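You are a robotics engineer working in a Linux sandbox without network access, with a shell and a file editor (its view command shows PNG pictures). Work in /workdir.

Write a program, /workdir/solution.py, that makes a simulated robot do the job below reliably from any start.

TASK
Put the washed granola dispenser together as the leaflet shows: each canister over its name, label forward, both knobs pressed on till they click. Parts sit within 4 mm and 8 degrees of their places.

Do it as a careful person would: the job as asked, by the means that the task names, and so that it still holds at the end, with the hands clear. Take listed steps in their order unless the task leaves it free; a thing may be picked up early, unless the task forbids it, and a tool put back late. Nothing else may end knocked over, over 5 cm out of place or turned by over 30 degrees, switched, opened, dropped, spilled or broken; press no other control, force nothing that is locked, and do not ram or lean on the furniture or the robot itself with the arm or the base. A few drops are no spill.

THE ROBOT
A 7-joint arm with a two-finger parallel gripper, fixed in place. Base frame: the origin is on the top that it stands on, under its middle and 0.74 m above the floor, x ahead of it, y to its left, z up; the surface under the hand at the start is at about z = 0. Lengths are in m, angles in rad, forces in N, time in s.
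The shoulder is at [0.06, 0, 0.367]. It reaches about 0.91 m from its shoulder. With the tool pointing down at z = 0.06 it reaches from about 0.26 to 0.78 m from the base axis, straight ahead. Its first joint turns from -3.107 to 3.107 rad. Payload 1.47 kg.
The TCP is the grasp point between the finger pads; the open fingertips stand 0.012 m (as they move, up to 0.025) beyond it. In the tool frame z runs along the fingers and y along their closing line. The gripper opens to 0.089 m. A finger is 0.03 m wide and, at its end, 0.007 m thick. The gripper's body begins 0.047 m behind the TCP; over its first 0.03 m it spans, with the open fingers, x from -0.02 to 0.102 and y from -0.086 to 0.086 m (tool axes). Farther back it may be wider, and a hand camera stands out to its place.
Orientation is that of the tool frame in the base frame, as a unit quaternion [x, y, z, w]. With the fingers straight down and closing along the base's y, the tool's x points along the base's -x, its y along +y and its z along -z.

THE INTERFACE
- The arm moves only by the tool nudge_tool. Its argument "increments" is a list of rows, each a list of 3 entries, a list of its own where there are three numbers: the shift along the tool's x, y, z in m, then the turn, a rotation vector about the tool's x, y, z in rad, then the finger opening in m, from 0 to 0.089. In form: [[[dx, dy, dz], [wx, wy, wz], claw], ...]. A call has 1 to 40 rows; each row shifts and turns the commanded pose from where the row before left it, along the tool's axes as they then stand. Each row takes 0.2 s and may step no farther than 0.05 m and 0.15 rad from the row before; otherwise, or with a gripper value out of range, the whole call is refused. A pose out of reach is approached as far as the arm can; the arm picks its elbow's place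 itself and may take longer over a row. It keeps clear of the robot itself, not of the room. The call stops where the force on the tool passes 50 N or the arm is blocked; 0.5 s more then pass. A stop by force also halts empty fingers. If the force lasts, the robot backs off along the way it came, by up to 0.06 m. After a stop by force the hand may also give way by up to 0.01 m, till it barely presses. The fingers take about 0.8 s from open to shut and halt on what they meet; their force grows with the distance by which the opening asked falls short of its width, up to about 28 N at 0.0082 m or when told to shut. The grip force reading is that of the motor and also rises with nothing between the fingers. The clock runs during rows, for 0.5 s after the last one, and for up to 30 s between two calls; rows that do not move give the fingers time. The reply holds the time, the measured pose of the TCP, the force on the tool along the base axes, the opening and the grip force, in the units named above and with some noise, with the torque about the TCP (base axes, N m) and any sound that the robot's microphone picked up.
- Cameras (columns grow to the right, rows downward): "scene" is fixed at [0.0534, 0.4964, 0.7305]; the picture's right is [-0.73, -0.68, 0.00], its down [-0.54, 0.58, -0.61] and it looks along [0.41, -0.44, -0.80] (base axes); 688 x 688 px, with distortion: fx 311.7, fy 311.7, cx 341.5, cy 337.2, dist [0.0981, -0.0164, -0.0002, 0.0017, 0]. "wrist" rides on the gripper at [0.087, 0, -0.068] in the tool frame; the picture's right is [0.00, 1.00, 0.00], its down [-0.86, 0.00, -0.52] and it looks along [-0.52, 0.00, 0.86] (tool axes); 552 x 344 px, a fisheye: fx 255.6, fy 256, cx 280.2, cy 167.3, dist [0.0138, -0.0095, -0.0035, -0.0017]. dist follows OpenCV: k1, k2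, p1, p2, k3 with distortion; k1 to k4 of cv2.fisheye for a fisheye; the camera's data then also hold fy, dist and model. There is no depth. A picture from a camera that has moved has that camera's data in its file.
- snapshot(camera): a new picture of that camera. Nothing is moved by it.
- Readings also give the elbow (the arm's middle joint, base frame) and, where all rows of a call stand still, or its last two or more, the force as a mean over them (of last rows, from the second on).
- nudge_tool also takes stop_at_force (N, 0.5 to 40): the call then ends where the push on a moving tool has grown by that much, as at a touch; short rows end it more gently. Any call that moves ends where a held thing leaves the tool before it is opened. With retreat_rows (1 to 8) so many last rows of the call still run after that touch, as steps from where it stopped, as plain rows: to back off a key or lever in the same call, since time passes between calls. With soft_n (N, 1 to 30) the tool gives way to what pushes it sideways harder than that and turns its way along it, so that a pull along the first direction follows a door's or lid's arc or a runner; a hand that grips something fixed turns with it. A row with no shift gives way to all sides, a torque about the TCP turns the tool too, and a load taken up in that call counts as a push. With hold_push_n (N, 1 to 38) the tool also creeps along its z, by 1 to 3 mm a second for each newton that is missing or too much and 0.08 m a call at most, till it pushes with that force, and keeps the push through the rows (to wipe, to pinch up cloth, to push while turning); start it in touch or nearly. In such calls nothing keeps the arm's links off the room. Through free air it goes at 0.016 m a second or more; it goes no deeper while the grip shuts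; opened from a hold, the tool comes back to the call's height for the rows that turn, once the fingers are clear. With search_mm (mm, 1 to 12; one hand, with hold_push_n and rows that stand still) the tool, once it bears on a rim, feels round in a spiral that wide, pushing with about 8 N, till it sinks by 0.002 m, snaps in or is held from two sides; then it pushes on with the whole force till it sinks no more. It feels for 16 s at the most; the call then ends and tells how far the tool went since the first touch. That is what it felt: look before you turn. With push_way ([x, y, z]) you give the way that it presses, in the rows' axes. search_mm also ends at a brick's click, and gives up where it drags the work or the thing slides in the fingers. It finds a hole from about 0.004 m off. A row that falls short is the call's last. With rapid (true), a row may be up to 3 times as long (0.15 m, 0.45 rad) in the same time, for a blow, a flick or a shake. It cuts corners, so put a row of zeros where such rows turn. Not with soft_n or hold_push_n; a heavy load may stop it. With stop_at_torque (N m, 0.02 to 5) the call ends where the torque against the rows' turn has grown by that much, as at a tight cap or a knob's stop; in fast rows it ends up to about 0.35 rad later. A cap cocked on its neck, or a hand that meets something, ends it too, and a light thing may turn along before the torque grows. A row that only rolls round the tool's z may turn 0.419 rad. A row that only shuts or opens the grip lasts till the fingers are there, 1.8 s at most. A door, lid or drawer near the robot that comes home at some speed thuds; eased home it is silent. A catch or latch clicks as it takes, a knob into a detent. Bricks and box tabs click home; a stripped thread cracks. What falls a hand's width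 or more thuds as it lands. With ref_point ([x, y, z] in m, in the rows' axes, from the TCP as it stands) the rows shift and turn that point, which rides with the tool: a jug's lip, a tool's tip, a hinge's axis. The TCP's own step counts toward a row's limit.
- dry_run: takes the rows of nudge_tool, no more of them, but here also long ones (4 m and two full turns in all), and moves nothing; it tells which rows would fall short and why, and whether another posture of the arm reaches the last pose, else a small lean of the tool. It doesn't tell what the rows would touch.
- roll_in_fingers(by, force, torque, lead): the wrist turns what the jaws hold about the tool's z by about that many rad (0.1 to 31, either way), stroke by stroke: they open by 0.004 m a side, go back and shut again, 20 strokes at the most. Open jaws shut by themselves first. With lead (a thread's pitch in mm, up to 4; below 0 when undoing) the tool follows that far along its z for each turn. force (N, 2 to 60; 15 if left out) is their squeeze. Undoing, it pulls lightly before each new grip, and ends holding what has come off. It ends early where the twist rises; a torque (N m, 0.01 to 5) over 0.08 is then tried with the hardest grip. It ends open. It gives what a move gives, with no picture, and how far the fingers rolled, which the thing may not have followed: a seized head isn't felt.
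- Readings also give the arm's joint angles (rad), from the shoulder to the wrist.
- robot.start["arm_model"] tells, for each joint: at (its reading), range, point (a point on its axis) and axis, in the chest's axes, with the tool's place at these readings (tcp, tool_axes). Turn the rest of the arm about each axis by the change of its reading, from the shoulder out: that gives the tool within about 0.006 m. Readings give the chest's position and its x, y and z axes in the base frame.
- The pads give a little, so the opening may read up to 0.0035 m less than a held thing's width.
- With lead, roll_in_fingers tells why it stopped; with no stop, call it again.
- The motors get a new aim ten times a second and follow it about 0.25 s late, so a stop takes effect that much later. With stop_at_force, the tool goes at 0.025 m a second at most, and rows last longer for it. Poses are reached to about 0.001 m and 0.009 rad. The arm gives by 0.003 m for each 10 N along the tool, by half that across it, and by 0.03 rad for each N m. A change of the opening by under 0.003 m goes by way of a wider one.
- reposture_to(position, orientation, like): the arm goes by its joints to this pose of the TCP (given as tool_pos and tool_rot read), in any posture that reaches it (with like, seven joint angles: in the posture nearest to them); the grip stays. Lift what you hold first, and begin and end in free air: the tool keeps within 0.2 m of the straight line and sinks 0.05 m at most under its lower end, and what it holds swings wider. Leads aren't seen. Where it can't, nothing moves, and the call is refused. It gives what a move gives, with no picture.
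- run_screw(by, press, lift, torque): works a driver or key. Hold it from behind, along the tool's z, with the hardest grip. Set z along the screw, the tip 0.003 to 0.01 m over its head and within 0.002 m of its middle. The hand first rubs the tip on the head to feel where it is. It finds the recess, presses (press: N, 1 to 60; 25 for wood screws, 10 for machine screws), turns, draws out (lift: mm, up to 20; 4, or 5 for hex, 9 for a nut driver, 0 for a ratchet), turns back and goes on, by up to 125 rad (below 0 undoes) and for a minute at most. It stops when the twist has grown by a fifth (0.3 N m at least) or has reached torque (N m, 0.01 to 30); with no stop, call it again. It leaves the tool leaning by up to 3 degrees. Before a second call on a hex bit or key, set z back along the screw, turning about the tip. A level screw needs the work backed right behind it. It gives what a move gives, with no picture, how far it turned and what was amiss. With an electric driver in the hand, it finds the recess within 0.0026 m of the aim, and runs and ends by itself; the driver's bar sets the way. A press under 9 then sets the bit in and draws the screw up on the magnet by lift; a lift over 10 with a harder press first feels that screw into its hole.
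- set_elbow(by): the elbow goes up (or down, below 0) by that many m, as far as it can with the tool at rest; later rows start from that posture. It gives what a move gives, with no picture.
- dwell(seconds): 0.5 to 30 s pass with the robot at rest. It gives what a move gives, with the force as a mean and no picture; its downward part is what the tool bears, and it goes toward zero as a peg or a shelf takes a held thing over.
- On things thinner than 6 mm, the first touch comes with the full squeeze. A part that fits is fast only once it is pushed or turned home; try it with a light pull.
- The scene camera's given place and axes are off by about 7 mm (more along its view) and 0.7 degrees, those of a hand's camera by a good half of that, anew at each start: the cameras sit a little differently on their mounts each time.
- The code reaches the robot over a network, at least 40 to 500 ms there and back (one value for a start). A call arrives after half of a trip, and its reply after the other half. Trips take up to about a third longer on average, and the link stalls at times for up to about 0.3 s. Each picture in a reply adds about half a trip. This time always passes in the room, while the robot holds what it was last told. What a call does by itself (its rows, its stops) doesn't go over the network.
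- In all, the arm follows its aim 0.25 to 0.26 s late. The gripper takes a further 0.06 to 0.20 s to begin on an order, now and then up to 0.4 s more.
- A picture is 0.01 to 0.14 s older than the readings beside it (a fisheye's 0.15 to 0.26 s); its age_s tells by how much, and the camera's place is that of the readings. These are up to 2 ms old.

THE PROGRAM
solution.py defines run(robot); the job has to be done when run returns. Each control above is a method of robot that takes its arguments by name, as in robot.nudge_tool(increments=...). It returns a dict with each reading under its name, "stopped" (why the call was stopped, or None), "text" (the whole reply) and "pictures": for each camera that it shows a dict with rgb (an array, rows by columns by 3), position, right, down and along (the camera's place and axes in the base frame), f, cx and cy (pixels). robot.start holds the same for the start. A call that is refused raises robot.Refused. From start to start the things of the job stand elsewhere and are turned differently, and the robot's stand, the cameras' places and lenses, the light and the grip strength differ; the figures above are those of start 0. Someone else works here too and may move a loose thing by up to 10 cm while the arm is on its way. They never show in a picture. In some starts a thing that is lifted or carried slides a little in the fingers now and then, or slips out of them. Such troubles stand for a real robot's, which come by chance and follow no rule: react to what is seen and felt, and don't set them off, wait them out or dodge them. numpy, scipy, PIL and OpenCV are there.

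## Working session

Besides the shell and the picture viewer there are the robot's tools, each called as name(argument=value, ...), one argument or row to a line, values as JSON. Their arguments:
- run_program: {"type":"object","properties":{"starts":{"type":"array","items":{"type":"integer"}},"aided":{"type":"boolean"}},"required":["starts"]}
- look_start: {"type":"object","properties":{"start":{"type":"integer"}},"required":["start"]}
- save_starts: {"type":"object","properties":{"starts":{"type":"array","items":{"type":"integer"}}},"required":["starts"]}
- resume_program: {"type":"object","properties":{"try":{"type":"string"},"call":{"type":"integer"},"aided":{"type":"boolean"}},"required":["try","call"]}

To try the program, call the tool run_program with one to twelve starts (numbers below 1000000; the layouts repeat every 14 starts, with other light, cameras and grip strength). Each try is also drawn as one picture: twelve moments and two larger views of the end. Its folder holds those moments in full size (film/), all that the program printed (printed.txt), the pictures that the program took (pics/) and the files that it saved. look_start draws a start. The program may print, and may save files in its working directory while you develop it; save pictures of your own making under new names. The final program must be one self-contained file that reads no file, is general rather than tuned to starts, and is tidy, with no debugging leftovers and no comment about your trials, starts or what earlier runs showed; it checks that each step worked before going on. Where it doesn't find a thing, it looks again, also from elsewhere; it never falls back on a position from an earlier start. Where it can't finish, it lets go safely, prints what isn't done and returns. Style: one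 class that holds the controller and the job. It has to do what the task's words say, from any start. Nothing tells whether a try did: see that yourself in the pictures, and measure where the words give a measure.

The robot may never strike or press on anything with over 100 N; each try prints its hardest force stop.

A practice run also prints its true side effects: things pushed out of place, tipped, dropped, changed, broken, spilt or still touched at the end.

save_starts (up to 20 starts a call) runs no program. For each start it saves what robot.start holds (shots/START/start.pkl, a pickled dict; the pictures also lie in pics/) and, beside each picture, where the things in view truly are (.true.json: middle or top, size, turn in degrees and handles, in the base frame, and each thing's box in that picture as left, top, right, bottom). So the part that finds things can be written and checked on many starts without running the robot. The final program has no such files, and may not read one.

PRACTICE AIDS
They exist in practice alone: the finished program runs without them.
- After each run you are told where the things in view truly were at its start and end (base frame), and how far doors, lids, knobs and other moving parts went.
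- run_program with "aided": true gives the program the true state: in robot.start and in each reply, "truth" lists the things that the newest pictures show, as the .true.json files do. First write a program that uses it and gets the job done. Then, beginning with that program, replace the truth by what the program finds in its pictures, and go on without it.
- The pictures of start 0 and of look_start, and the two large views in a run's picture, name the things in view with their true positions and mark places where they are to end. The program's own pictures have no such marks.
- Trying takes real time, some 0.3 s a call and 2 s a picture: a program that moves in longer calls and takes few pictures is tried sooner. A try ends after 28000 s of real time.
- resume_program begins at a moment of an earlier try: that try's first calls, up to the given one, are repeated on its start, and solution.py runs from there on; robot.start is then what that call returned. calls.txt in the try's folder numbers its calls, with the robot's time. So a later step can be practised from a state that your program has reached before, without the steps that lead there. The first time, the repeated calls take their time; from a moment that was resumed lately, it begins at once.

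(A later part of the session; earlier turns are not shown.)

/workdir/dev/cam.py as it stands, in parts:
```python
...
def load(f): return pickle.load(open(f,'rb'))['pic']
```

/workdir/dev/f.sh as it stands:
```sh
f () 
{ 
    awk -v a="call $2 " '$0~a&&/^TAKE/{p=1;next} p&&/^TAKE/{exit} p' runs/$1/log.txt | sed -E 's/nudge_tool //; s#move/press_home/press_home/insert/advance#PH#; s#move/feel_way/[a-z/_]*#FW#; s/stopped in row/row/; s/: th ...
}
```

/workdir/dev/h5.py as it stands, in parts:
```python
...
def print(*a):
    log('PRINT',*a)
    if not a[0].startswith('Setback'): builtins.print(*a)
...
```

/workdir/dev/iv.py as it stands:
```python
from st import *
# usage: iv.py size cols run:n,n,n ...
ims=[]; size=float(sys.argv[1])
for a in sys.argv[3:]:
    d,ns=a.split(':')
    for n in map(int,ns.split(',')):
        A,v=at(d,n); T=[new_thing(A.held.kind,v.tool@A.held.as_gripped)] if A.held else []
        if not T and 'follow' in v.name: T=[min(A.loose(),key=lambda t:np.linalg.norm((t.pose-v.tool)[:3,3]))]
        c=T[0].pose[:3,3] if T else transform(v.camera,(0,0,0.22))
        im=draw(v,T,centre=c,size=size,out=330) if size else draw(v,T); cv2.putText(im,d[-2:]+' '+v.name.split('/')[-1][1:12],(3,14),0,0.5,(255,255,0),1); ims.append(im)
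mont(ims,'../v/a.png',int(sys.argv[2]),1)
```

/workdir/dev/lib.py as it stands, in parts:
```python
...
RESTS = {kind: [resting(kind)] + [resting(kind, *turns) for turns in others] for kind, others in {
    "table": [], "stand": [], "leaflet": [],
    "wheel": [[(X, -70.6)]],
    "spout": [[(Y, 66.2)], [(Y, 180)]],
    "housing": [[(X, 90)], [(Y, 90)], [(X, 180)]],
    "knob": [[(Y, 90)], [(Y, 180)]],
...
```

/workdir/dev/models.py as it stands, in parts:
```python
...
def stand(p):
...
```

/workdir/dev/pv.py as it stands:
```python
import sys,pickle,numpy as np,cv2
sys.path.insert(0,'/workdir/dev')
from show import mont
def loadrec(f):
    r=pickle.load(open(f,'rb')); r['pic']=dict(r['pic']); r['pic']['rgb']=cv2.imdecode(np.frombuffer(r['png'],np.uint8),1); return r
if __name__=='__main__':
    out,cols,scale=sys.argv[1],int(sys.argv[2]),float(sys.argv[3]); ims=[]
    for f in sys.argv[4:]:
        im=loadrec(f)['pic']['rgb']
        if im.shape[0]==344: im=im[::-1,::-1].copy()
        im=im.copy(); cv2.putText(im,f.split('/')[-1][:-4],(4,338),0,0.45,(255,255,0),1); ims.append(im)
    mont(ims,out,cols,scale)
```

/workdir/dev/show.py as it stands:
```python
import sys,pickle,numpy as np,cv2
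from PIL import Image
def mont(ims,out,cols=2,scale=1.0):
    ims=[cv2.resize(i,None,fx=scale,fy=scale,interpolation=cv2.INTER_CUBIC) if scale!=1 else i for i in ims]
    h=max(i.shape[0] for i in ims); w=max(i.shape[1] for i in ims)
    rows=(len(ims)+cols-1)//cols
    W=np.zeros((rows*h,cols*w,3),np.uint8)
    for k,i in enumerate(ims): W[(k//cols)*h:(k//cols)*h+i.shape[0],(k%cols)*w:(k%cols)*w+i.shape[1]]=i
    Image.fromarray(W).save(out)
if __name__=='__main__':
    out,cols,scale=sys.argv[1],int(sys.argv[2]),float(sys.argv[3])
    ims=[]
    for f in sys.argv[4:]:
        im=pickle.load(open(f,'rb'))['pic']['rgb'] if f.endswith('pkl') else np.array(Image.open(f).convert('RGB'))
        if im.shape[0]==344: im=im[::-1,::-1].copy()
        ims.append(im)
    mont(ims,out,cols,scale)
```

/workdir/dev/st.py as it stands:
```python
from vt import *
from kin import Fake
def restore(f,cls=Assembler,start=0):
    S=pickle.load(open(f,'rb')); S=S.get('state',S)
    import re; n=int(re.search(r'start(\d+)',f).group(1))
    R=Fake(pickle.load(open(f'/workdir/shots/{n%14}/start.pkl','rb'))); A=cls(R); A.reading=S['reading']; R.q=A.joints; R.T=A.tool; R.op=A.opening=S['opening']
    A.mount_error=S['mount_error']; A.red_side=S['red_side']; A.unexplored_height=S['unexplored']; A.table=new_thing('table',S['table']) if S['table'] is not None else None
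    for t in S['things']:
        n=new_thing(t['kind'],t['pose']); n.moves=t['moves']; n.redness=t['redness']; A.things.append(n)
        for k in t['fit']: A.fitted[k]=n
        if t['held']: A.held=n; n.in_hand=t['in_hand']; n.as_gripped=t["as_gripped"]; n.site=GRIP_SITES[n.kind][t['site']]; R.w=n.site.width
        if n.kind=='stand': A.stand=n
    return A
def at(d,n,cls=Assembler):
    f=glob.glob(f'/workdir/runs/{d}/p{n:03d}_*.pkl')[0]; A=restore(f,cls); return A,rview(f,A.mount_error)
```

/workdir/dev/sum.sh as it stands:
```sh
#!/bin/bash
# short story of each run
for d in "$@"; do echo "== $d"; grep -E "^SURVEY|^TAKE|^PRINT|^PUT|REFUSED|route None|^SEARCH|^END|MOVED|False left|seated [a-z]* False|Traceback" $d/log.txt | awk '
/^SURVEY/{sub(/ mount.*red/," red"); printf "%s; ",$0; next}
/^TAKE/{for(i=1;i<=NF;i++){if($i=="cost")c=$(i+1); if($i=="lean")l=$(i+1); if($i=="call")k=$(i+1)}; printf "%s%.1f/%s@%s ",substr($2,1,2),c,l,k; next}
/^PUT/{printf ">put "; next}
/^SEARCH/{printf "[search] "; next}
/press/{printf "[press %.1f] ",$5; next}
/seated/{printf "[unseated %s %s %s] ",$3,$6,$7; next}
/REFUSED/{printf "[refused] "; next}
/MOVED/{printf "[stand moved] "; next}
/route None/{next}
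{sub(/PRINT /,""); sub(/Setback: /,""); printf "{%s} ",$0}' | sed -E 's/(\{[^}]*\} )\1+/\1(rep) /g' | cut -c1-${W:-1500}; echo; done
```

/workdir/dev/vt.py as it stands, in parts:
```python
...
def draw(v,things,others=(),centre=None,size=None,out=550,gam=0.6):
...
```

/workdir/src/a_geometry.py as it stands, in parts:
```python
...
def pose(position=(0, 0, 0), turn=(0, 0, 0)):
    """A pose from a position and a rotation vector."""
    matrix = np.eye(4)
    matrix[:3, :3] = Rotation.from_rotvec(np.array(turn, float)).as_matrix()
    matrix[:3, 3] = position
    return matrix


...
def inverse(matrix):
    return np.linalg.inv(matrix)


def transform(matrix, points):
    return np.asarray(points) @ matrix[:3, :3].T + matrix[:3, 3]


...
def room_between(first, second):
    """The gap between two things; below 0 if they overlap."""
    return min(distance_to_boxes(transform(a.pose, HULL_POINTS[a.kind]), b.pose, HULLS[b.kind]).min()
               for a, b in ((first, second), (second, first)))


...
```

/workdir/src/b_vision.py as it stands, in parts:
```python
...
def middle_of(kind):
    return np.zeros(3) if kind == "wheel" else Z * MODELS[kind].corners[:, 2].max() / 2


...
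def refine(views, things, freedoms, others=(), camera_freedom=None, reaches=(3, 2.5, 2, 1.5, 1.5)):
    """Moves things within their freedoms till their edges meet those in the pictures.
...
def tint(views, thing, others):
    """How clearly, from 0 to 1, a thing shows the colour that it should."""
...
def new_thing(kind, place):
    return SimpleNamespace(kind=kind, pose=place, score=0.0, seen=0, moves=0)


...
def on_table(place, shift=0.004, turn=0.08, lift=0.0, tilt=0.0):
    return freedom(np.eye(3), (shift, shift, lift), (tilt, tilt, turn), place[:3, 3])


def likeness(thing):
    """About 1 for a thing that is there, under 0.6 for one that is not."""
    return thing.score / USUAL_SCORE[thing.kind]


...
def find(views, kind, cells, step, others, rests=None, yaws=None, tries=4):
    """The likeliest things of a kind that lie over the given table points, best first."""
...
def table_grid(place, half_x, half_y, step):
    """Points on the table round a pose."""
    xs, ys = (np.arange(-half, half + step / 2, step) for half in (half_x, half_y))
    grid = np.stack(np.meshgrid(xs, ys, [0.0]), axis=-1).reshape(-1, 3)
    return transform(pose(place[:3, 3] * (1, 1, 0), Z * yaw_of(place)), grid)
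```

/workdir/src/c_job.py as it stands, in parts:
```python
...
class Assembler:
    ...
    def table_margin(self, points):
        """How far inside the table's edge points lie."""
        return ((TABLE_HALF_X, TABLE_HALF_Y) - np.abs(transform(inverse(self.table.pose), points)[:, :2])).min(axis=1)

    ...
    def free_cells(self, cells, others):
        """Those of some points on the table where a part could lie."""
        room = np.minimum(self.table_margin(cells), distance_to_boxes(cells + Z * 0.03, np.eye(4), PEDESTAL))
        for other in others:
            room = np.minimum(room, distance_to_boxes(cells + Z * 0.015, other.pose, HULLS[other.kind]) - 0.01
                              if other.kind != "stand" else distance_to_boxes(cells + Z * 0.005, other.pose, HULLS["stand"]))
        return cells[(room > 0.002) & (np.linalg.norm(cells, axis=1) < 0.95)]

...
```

```bash
cd /workdir && awk '$1>=469 && $1<=491' runs/017_start20/calls2.txt | cut -c1-230; cd dev; python - <<'EOF'
from st import *
A=restore('/workdir/runs/017_start20/s0469.pkl')
for t in A.things: print(t.kind,np.round(transform(inverse(A.stand.pose),t.pose[:3,3]),3),np.round(A.table_margin(t.pose[None,:3,3]),3))
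print(transform(inverse(A.stand.pose),A.table.pose[:3,3]))
EOF
grep -h "left the tool\|thud" ../runs/01[4-7]_*/calls2.txt | cut -c1-200 | head -40
```

```text
470 nudge_tool 3 None grip/take/take/advance/advance t 738.8 [0.4272, 0.3121, 0.2981] F [-0.4, 0.0, 0.1] op 0.0326 0.0 None ['mean force: [0.09, -0.11, 0.25]'] [0.562, 0.103, 0.042, 2.009, 0.267, 1.093, -1.883]
471 reposture_to 0 None travel/take/take/advance/advance t 740.1 [0.5709, 0.1178, 0.1365] F [0.2, -0.6, -0.2] op 0.0326 0.0 None [] [0.115, 0.524, 0.026, 1.906, 0.333, 0.846, -2.199]
472 dwell 0 None look/<lambda>/follow_part/follow_part/take t 741.2 [0.5707, 0.1177, 0.1363] F [-0.1, 0.1, -0.3] op 0.0326 0.1 None ['mean force: [0.27, 0.08, 0.02]'] [0.115, 0.524, 0.024, 1.908, 0.333, 0.845, -2.199]
474 nudge_tool 10 4 move/feel_way/take/take/advance t 744.5 [0.5707, 0.1181, 0.0965] F [0.2, -0.2, -1.2] op 0.0326 0.0 None [] [0.11, 0.609, 0.038, 1.902, 0.34, 0.77, -2.217]
475 nudge_tool 16 4 move/feel_way/take/take/advance t 748.3 [0.5712, 0.1187, 0.0367] F [-0.3, -0.7, 0.0] op 0.0326 0.0 None [] [0.098, 0.754, 0.061, 1.864, 0.351, 0.665, -2.244]
476 nudge_tool 2 4 move/feel_way/take/take/advance t 749.3 [0.5698, 0.1183, 0.0304] F [-0.2, -0.1, 0.0] op 0.0326 0.1 None [] [0.087, 0.764, 0.07, 1.873, 0.363, 0.642, -2.253]
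477 nudge_tool 1 None move/settle/take/take/advance t 750.1 [0.5713, 0.1177, 0.0299] F [-0.3, -0.5, -0.7] op 0.0326 0.0 None [] [0.086, 0.77, 0.07, 1.864, 0.358, 0.646, -2.258]
478 nudge_tool 1 None move/settle/take/take/advance t 751.0 [0.5713, 0.1178, 0.03] F [0.2, -0.1, -0.2] op 0.0326 0.0 None [] [0.086, 0.77, 0.07, 1.864, 0.358, 0.646, -2.258]
479 nudge_tool 1 None move/settle/take/take/advance t 751.8 [0.5694, 0.118, 0.0305] F [-0.2, -0.7, 0.5] op 0.0326 0.0 None [] [0.094, 0.763, 0.065, 1.874, 0.353, 0.641, -2.25]
480 nudge_tool 1 None move/settle/take/take/advance t 752.6 [0.5716, 0.1188, 0.0307] F [0.4, -0.2, 0.5] op 0.0326 0.0 None [] [0.091, 0.77, 0.066, 1.859, 0.353, 0.654, -2.25]
481 dwell 0 None look/<lambda>/follow_part/follow_part/take t 753.7 [0.5712, 0.1189, 0.0305] F [-0.3, 0.4, -0.2] op 0.0326 0.0 None ['mean force: [-0.06, -0.24, 0.18]'] [0.091, 0.77, 0.066, 1.859, 0.353, 0.654, -2.25]
483 nudge_tool 1 None move/settle/take/take/advance t 755.2 [0.5712, 0.1189, 0.0305] F [-0.5, 0.8, 0.5] op 0.0326 0.0 None [] [0.091, 0.77, 0.066, 1.859, 0.353, 0.654, -2.25]
484 nudge_tool 1 None move/settle/take/take/advance t 756.0 [0.5701, 0.1182, 0.0304] F [0.0, 0.6, 0.2] op 0.0326 0.1 None [] [0.094, 0.764, 0.066, 1.871, 0.351, 0.642, -2.25]
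485 nudge_tool 1 None move/settle/take/take/advance t 756.9 [0.5695, 0.1191, 0.0302] F [-0.5, 0.2, -0.2] op 0.0326 0.1 None [] [0.086, 0.764, 0.073, 1.871, 0.361, 0.642, -2.255]
486 nudge_tool 1 None move/settle/take/take/advance t 757.7 [0.5719, 0.1179, 0.0305] F [-0.2, -0.9, -0.2] op 0.0326 0.0 None [] [0.084, 0.768, 0.072, 1.864, 0.354, 0.648, -2.258]
487 nudge_tool 3 None grip/take/take/advance/advance t 759.3 [0.5717, 0.1177, 0.0302] F [-0.2, -1.8, 0.6] op 0.0079 23.3 None ['mean force: [-0.04, -0.03, 0.06]'] [0.089, 0.77, 0.066, 1.861, 0.349, 0.651, -2.251]
488 nudge_tool 2 None move/leave_by/take/take/advance t 760.3 [0.5694, 0.1186, 0.0356] F [0.3, -0.2, 0.5] op 0.0079 23.7 None [] [0.091, 0.752, 0.068, 1.873, 0.347, 0.654, -2.248]
489 nudge_tool 6 None move/leave_by/take/take/advance t 762.1 [0.5697, 0.1189, 0.0975] F [0.2, 0.6, -0.2] op 0.0079 23.6 None [] [0.082, 0.604, 0.068, 1.913, 0.328, 0.756, -2.204]
490 nudge_tool 4 None move/leave_by/take/take/advance t 763.5 [0.5721, 0.1182, 0.1364] F [-0.2, 0.5, 0.3] op 0.0 19.3 None ['heard: thud'] [0.108, 0.529, 0.03, 1.899, 0.335, 0.852, -2.203]
491 nudge_tool 3 None grip/advance/advance/run/run t 765.5 [0.5722, 0.1183, 0.1364] F [-0.7, 0.4, 0.4] op 0.0886 0.0 None ['mean force: [-0.15, -0.22, -0.01]'] [0.108, 0.529, 0.031, 1.899, 0.335, 0.852, -2.203]
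stand [0. 0. 0.] [0.29]
leaflet [0.33 0.19 0.  ] [0.22]
knob [-0.32 -0.24  0.  ] [0.05]
lid [-0.36 -0.12  0.  ] [0.17]
canister [0.25 0.07 0.  ] [0.34]
wheel [ 0.05 -0.19  0.02] [0.1]
wheel [-0.18 -0.18  0.02] [0.11]
canister [-0.03  0.25  0.  ] [0.16]
knob [0.37 0.1  0.  ] [0.28]
lid [ 0.36 -0.13  0.  ] [0.16]
spout [ 0.07 -0.    0.09] [0.29]
spout [-0.07 -0.    0.09] [0.29]
housing [-0.07 -0.    0.12] [0.29]
housing [0.07 0.   0.12] [0.29]
[-0.    0.06  0.  ]
116 nudge_tool 12 4 move/feel_way/travel/insert/advance t 207.4 [0.3449, 0.197, 0.2153] F [0.2, -0.3, -0.6] op 0.0 17.7 stopped in row 8: the held thing left the tool; the commanded pose is now the me
518 nudge_tool 9 4 move/feel_way/insert/advance/advance t 812.6 [0.4946, 0.2449, 0.1573] F [-0.2, 1.2, 0.3] op 0.0001 18.3 stopped in row 8: the held thing left the tool; the commanded pose is now the
934 nudge_tool 6 None move/leave_by/take/take/advance t 1529.3 [0.5177, 0.128, 0.0955] F [0.4, -0.4, 0.4] op 0.0001 18.5 stopped in row 6: the held thing left the tool; the commanded pose is now the m
1106 nudge_tool 1 None move/settle/insert/advance/advance t 1806.2 [0.4912, 0.2513, 0.1556] F [-0.2, 0.5, 0.0] op 0.0347 0.0 None ['heard: thud'] [0.23, 0.607, 0.045, 1.787, 0.635, 1.229, 0.686]
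1107 nudge_tool 1 None move/settle/insert/advance/advance t 1807.4 [0.49, 0.2521, 0.1554] F [0.3, 0.2, -0.2] op 0.0 17.9 stopped in row 1: the held thing left the tool; the commanded pose is now the m
1907 nudge_tool 40 4 move/press_home/press_home/insert/advance t 3183.0 [0.481, 0.2578, 0.1604] F [-0.2, 0.3, -0.7] op 0.0003 19.7 stopped in row 9: the held thing left the tool; the commanded pose is
925 nudge_tool 40 4 move/press_home/press_home/insert/advance t 1767.9 [0.4713, 0.1052, 0.1618] F [0.7, 0.0, 0.3] op 0.0 23.0 stopped in row 29: the held thing left the tool; the commanded pose is now
1980 nudge_tool 40 4 move/press_home/press_home/insert/advance t 3885.6 [0.4737, 0.1004, 0.1566] F [-0.2, 0.6, 0.1] op 0.0 22.7 stopped in row 30: the held thing left the tool; the commanded pose is n
72 reposture_to 0 None travel/insert/advance/advance/run t 138.0 [0.4687, 0.3017, 0.223] F [-1.6, 2.0, 0.7] op 0.0 17.2 the held thing left the tool; the commanded pose is now the measured one ['heard
430 reposture_to 0 None travel/insert/advance/advance/run t 649.7 [0.513, 0.2268, 0.1584] F [0.2, -0.6, -0.2] op 0.0 19.2 the held thing left the tool; the commanded pose is now the measured one ['hea
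374 reposture_to 0 None travel/insert/advance/advance/run t 664.4 [0.3271, 0.1178, 0.2486] F [-0.6, -0.5, 0.3] op 0.0 19.2 None ['heard: thud'] [0.34, -0.562, -0.007, 2.805, 0.169, 0.864, -1.347]
490 nudge_tool 4 None move/leave_by/take/take/advance t 763.5 [0.5721, 0.1182, 0.1364] F [-0.2, 0.5, 0.3] op 0.0 19.3 None ['heard: thud'] [0.108, 0.529, 0.03, 1.899, 0.335, 0.852, -2.203]
```

```bash
cd /workdir && source dev/f.sh; W=1500 bash dev/sum.sh runs/017_start32 | sed 's/SURVEY.*missing//'; f 017_start32 254 14; f 017_start32 618 22;  f 017_start32 847 40 | grep -v "^   [a-z]* \[" 
```

```text
== runs/017_start32
 []; sp0.8/0@50 sp1.3/15@97 ho0.5/7@133 ho2.0/24@169 wh1.0/7@210 wh1.1/7@254 [press 49.1] [press 49.1] [press 35.4] [press 39.9] [press 42.4] [press 42.9] [press 42.7] [press 41.1] [press 16.7] [press 17.2] [press 17.4] [press 17.6] [press 15.7] [press 16.1] [press 14.9] [press 14.8] {the wheel would not go in.} >put wh5.4/23@518 kn1.8/48@574 {the knob slipped out of the fingers.} [search] kn1.7/3@618 [press 16.1] [press 16.3] [press 16.4] {the knob would not go in.} >put kn1.7/15@725 kn2.1/48@765 [refused] li3.7/32@811 >put ca0.7/0@847 {the canister slipped out of the fingers.} [search] [unseated canister 3.118 0.452] [unseated canister 1.911 1.754] {no canister is seen in its place.} [search] [unseated canister 13.517 9.086] {the canister does not sit in its place.} ca1.0/15@1006 ca0.8/15@1046 {the canister is not where it was.} [search] [unseated canister 3.512 0.19] [unseated canister 2.274 1.814] {no canister is seen in its place.} [search] {Traceback (most recent call last):} {END t 2127.9 cpu 588.146 pics 206 calls 1151} 

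   p046_follow_part follow wheel 0.625 err [ 0.   0.  -0.6] yaw 0.2 tilt 0/90 like [(1.04, 199), (1.04, 199), (0.98, 197), (0.48, 216)] 
   p047_follow_part follow wheel 0.376 err [-0.2 -0.2 -0.6] yaw 0.5 tilt 0/90 like [(0.96, 196), (0.91, 196), (0.88, 194), (0.16, 41)] 
   gripped 0.008
   p048_insert hand 1 steady 0.48 err [  6.6   0.5 -21.6] slid 0.92 err [ 6.8 -0.3 -6.6] shift [ 1.1 -0.6 16.2] turn 1.3
   p049_measure_grip hand 2 steady 0.46 err [  6.5   0.4 -21.5] slid 0.74 err [11.  -0.3 -4.9] shift [ 5.2 -0.6 17.1] turn 2.3
   STOP 282 7 4 FW t 491.2 [0.3288, -0.1884, 0.2302] F [-0.9, 0.1, 0.2] op 0.0078 19.8 row 7
   p050_has_slid hand 1 steady 0.84 err [11.3 -0.4 -5.2] slid 0.87 err [ 15.4  -0.8 -13.9] shift [ 5.2 -0.4 -9.6] turn 1.7
   STOP 290 40 3 PH t 501.0 [0.328, -0.1878, 0.227] F [0.5, 0.5, 1.1] op 0.0078 19.5 row 3
   STOP 291 40 4 PH t 502.5 [0.3273, -0.188, 0.2271] F [-0.5, -0.4, 1.0] op 0.0078 20.0 row 3
   press wheel False left 49.061 clicked False
   p051_insert hand 1 steady 0.79 err [10.8  0.  -3.2] slid 0.80 err [10.7 -1.3  6.2] shift [ 0.6 -1.  10.2] turn 0.4
   p052_has_slid hand 1 steady 0.80 err [12.3  0.  -4.2] slid 0.87 err [13.3 -0.3 -3.9] shift [ 1.9 -0.4 -0.3] turn 0.8
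   STOP 299 40 3 PH t 514.7 [0.3277, -0.189, 0.2284] F [0.1, -0.4, -0.3] op 0.0078 20.2 row 2
   STOP 300 40 4 PH t 516.2 [0.3277, -0.1886, 0.2277] F [-0.5, 0.9, 0.0] op 0.0078 19.4 row 4
   p099_follow_part follow knob 0.383 err [ 0.  -0.3  0. ] yaw 0.2 tilt 92/88 like [(1.0, 92), (1.01, 92), (0.25, 94), (0.42, 90)] 
   p100_follow_part follow knob 1.113 err [0.2 0.8 0. ] yaw 0.7 tilt 92/88 like [(0.87, 90), (0.87, 90), (0.24, 48), (0.04, 65)] 
   gripped 0.034
   p101_insert hand 1 steady 0.62 err [ 0.9 -0.2  0.2] slid 0.72 err [11.5  0.1 -5.6] shift [10.2  0.3 -6.3] turn 4.4
   p102_measure_grip hand 2 steady 0.69 err [0.5 0.3 0.7] slid 0.71 err [ 7.7 -0.  -1.7] shift [ 6.6 -0.1 -2.6] turn 3.6
   p103_has_slid hand 1 steady 0.54 err [0.3 0.  1.7] slid 0.72 err [13.3  0.1  4. ] shift [13.   0.3  3.2] turn 1.3
   p104_insert hand 1 steady 0.63 err [ 0.5 -0.   1.2] slid 0.71 err [10.3 -0.1 -4.6] shift [ 9.9 -0.4 -7.7] turn 10.2
   p105_measure_grip hand 2 steady 0.72 err [-0.1  0.2  0.7] slid 0.74 err [13.7  0.3 -7.8] shift [13.9 -0.1 -9.3] turn 5.0
   p106_has_slid hand 1 steady 0.53 err [0.3 0.4 1.4] slid 0.66 err [13.6  0.6  4.4] shift [13.3  0.5  2.9] turn 2.3
   STOP 667 40 4 PH t 1173.9 [0.472, -0.1984, 0.1615] F [0.1, -0.8, 0.9] op 0.0338 20.0 row 17
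   STOP 668 33 6 PH t 1176.4 [0.4718, -0.1983, 0.1617] F [0.5, -1.5, -0.9] op 0.0335 19.6 row 9
   press knob False left 16.071 clicked False
   p107_insert hand 1 steady 0.53 err [-0.1 -0.1  1. ] slid 0.65 err [ 8.5 -0.4 -2.2] shift [ 8.6 -0.2 -3.1] turn 1.8
   p108_measure_grip hand 2 steady 0.69 err [ 0.5 -0.1  1.2] slid 0.73 err [ 8.  -0.3 -1.2] shift [ 7.6 -0.  -3.5] turn 6.0
   p109_has_slid hand 1 steady 0.52 err [-0.1  0.4  1.2] slid 0.66 err [11.2 -0.1 -6.2] shift [11.4 -0.2 -7.5] turn 4.6
   STOP 685 40 4 PH t 1202.0 [0.4727, -0.1987, 0.1628] F [-0.5, 0.0, 0.2] op 0.0335 19.9 row 18
   STOP 686 34 6 PH t 1204.4 [0.4725, -0.1986, 0.1632] F [0.5, -1.2, -0.9] op 0.0335 19.5 row 8
   press knob False left 16.331 clicked False
   p110_insert hand 1 steady 0.62 err [ 0.3 -0.4  0.8] slid 0.72 err [15.   0.   2.3] shift [14.3  0.3  2. ] turn 1.4
   p111_measure_grip hand 2 steady 0.70 err [-0.1  0.4  0.7] slid 0.68 err [ 8.1  0.4 -2. ] shift [ 8.3 -0.2 -4. ] turn 5.1
   STOP 701 40 4 PH t 1228.6 [0.4723, -0.1984, 0.1635] F [0.3, -1.6, -0.7] op 0.0335 19.7 row 18
   STOP 702 34 6 PH t 1231.0 [0.4721, -0.1984, 0.1636] F [0.6, -1.8, -0.9] op 0.0335 19.0 row 8
   p133_follow_part follow canister 0.148 err [ 0.1 -0.  -0.5] yaw 0.3 tilt 0/0 like [(1.21, 528), (0.76, 528), (0.63, 528), (0.54, 528)] 
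   p134_follow_part follow canister 0.478 err [ 0.1 -0.5 -0.5] yaw 0.2 tilt 0/0 like [(1.11, 484), (0.84, 484), (0.52, 484), (0.48, 484)] 
PRINT Setback: the canister slipped out of the fingers.
ADV 868
SEARCH ['canister'] [array([ 0.6819, -0.0066,  0.    ])]
  searched cpu 122.509 missing ['canister']
   p152_inspect seated canister False misfit 3.118 0.452 err [ 152.9 -153.3  163.4] yaw 91.5 tilt 0/0 like 0.537 2
   p154_inspect seated canister False misfit 1.911 1.754 err [ 151.1 -149.9  163.5] yaw 89.3 tilt 0/0 like 0.432 4
PRINT Setback: no canister is seen in its place.
ADV 943
SEARCH ['canister'] [array([ 0.47114595, -0.12985378,  0.        ])]
  searched cpu 123.556 missing ['canister']
   p172_inspect seated canister False misfit 13.517 9.086 err [  15.2 -158.2  157.6] yaw 92.9 tilt 9/0 like 0.809 2
PRINT Setback: the canister does not sit in its place.
```

```bash
cd /workdir && awk '$1>=862 && $1<=869' runs/017_start32/calls2.txt | cut -c1-200; cd dev && python iv.py 0 3 017_start32:48,50,106,134,135,136,137,143,144
```

```text
862 nudge_tool 1 None move/settle/take/take/advance t 1505.7 [0.6822, -0.0064, 0.1251] F [0.1, -0.7, -0.4] op 0.0264 0.0 None [] [-0.023, 0.759, 0.014, 1.543, -0.007, 0.84, -2.423]
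863 nudge_tool 1 None move/settle/take/take/advance t 1506.6 [0.6823, -0.0068, 0.1252] F [0.0, 0.6, -0.5] op 0.0264 0.1 None [] [-0.023, 0.759, 0.014, 1.545, -0.007, 0.84, -2.423]
864 nudge_tool 1 None move/settle/take/take/advance t 1507.6 [0.6823, -0.0063, 0.1252] F [-0.3, 0.6, 0.5] op 0.0264 0.1 None [] [-0.014, 0.759, 0.007, 1.543, -0.012, 0.84, -2.407]
865 nudge_tool 1 None move/settle/take/take/advance t 1508.6 [0.6824, -0.006, 0.1251] F [0.9, -0.1, 0.3] op 0.0264 0.0 None [] [-0.023, 0.759, 0.014, 1.545, -0.009, 0.838, -2.423]
866 nudge_tool 3 None grip/take/take/advance/advance t 1510.3 [0.6823, -0.0062, 0.1251] F [0.7, 0.1, 1.0] op 0.0028 17.9 None ['mean force: [0.12, 0.18, 0.1]'] [-0.023, 0.759, 0.014, 1.545, -0.007, 0.
867 nudge_tool 2 None move/leave_by/take/take/advance t 1511.5 [0.6814, -0.0069, 0.1302] F [0.2, -0.1, -2.2] op 0.0028 17.3 None [] [-0.019, 0.747, 0.01, 1.55, -0.014, 0.845, -2.416]
868 nudge_tool 6 None move/leave_by/take/take/advance t 1513.5 [0.6819, -0.0066, 0.1913] F [0.3, 0.2, -0.3] op 0.0 15.8 None [] [-0.024, 0.651, 0.019, 1.52, -0.019, 0.969, -2.412]
869 nudge_tool 3 None grip/advance/advance/run/run t 1515.8 [0.6818, -0.0066, 0.1908] F [-0.8, 0.7, -0.1] op 0.0883 0.1 None ['mean force: [-0.06, -0.01, -0.13]'] [-0.024, 0.653, 0.019, 1.52, -0.019, 
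```

View /workdir/v/a.png

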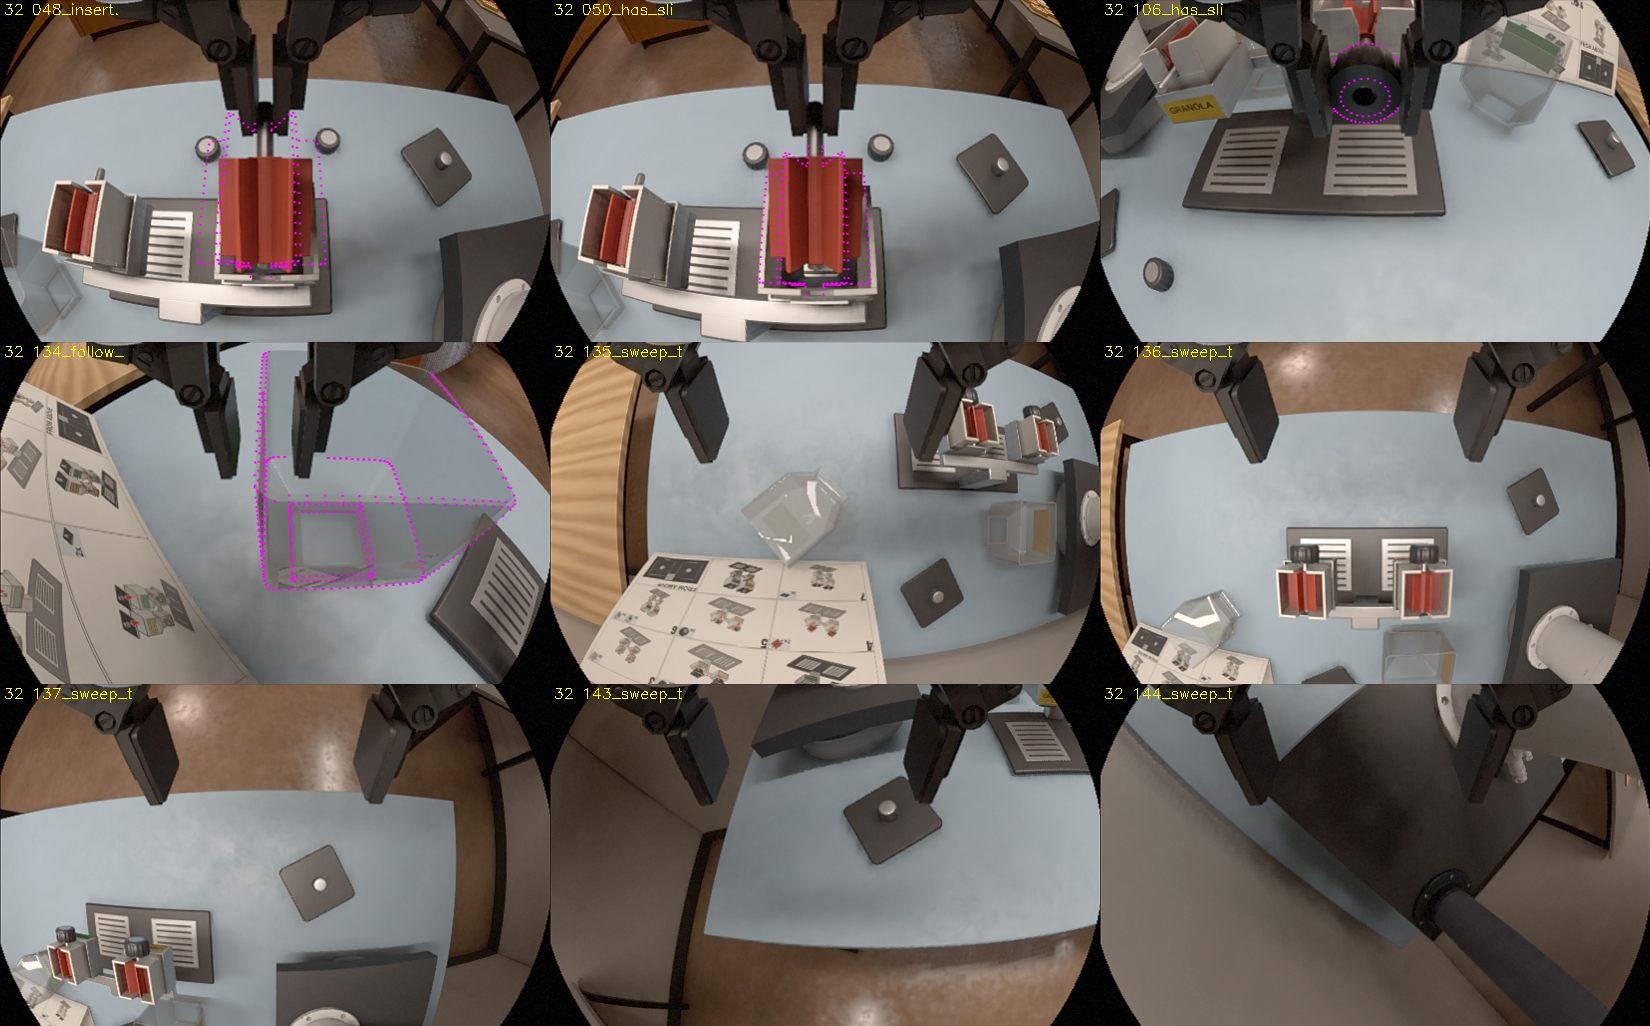

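```bash
cd /workdir/dev && cat vt.py | head -60; cat > x1.py <<'EOF'
from st import *
import time
d='017_start32'
A,_=at(d,135); V=[at(d,n)[1] for n in range(135,142)]
S=pickle.load(open(glob.glob(f'/workdir/runs/{d}/p135*')[0],'rb'))
t=[t for t in S['truth'] if 'muesli' in t['name']][0]; print(t)
c=np.array(t['centre'])*(1,1,0)
cells=table_grid(pose(c),0.02,0.02,0.004)
print('free',len(A.free_cells(cells,A.things)),len(cells))
for views in (V[:1],V):
  for k,rest in enumerate(RESTS['canister']):
    f=find(views,'canister',cells,0.004,A.things,[rest],tries=1)[0]
    o=new_thing('canister',f.pose); refine(views,[o],[on_table(f.pose)],A.things,reaches=(1.5,))
    print(k,np.round(transform(f.pose,middle_of('canister')),3),np.round(f.pose[:3,2],2),np.round(f.pose[:3,1],2),'like',round(likeness(f),2),'raw',round(likeness(o),2),f.seen,'tint',round(tint(views,f,A.things),2),'room',round(min(room_between(f,x) for x in A.things),3))
    if k==2 and len(views)==1: keep=f
mont([draw(V[0],[],centre=c+Z*0.05,size=0.13,out=500),draw(V[0],[keep],centre=c+Z*0.05,size=0.13,out=500)],'../v/a.png',2,1)
EOF
python x1.py
```

```text
import os; os.environ["OMP_NUM_THREADS"]=os.environ["OPENBLAS_NUM_THREADS"]="1"
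import sys,glob,time,os
sys.path.insert(0,'/workdir/dev')
import lib
from lib import *
from pv import loadrec
from show import mont
np.set_printoptions(precision=2,suppress=True,linewidth=170)
def rview(f,err=np.eye(4)):
    r=loadrec(f); v=make_view(r['pic'],r['tool'],r['opening'],err); v.rec=r; v.name=f; return v
def draw(v,things,others=(),centre=None,size=None,out=550,gam=0.6):
    im=(255*(v.rgb/255)**gam).astype(np.uint8)
    if centre is None: s=out/552; uv=np.array([275.5,171.5]); shape=(out,int(out*344/552))
    else: uv=project(v,np.array([centre]))[0][0]; s=out/(size/np.linalg.norm(centre-v.camera[:3,3])*255); shape=(out,out)
    M=np.array([[-s,0,shape[0]/2+s*uv[0]],[0,-s,shape[1]/2+s*uv[1]]]); im=cv2.warpAffine(im,M,shape,flags=cv2.INTER_CUBIC)
    for t in things:
        i=visible_edges(v,t.kind,t.pose,[o for o in (*things,*others) if o is not t])
        for u in project(v,transform(t.pose,lib.MODELS[t.kind].points[i]))[0]@M[:,:2].T+M[:,2]: cv2.circle(im,tuple(np.round(u*4).astype(int)),5 if centre is not None else 2,(255,0,255),-1,cv2.LINE_AA,2)
    return im
def truth_things(views):
    T={}
    for v in views:
        for t in v.rec['truth']: T[(t['name'],tuple(np.round(t['centre'],2)))]=t
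    out=[]
    for t in T.values():
        n=thing_from_truth(t)
        if not any(o.kind==n.kind and np.linalg.norm(o.pose[:3,3]-n.pose[:3,3])<0.01 for o in out): out.append(n)
    return out
def flat(t,s=0.003,a=0.05): return freedom(np.eye(3),(s,s,0),(0,0,a),t.pose[:3,3])
CAMF=freedom(np.eye(3),[0.004]*3,[0.008]*3,np.zeros(3))
def survey_views(d,err=np.eye(4)): return [rview(f,err) for f in sorted(glob.glob(d+'/p00[0-7]_[os][vu]*.pkl'))]
{'name': 'muesli canister', 'centre': [0.716, -0.011, 0.055], 'size': [0.104, 0.104, 0.135], 'yaw': 130.0, 'tilt': 77, 'foot_top_z': [-0.011, 0.12]}
free 121 121
0 [ 0.72 -0.01  0.07] [0. 0. 1.] [ 0.64 -0.77  0.  ] like 0.29 raw 0.47 502 tint 0.25 room 0.01
1 [ 0.71 -0.02  0.05] [0.76 0.65 0.  ] [ 0.01 -0.01  1.  ] like 0.51 raw 0.69 556 tint 0.46 room 0.004
2 [ 0.71 -0.02  0.05] [0.78 0.63 0.  ] [-0.01  0.02  1.  ] like 0.5 raw 0.68 529 tint 0.46 room 0.005
3 [ 0.71 -0.02  0.05] [0.8 0.6 0. ] [-0.  0.  1.] like 0.48 raw 0.65 556 tint 0.46 room 0.004
4 [ 0.71 -0.02  0.05] [0.78 0.63 0.  ] [-0.01  0.    1.  ] like 0.5 raw 0.68 556 tint 0.47 room 0.005
5 [ 0.72 -0.    0.07] [-0. -0. -1.] [ 0.76  0.65 -0.  ] like 0.41 raw 0.63 502 tint 0.33 room -0.001
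0 [ 0.7  -0.02  0.07] [0. 0. 1.] [ 0.64 -0.77  0.  ] like 0.35 raw 0.53 2718 tint 0.34 room 0.018
1 [ 0.71 -0.01  0.05] [0.79 0.62 0.01] [ 0.   -0.02  1.  ] like 0.47 raw 0.65 2892 tint 0.46 room 0.001
2 [ 0.71 -0.01  0.05] [0.79 0.62 0.01] [ 0.   -0.02  1.  ] like 0.47 raw 0.65 2892 tint 0.46 room 0.001
3 [ 0.71 -0.01  0.05] [0.79 0.62 0.01] [-0.   -0.01  1.  ] like 0.46 raw 0.64 2884 tint 0.47 room 0.001
4 [ 0.71 -0.01  0.05] [0.79 0.62 0.01] [ 0.   -0.02  1.  ] like 0.47 raw 0.65 2892 tint 0.46 room 0.001
5 [0.73 0.   0.07] [-0. -0. -1.] [ 0.63 -0.78 -0.  ] like 0.41 raw 0.63 2577 tint 0.32 room -0.007
```

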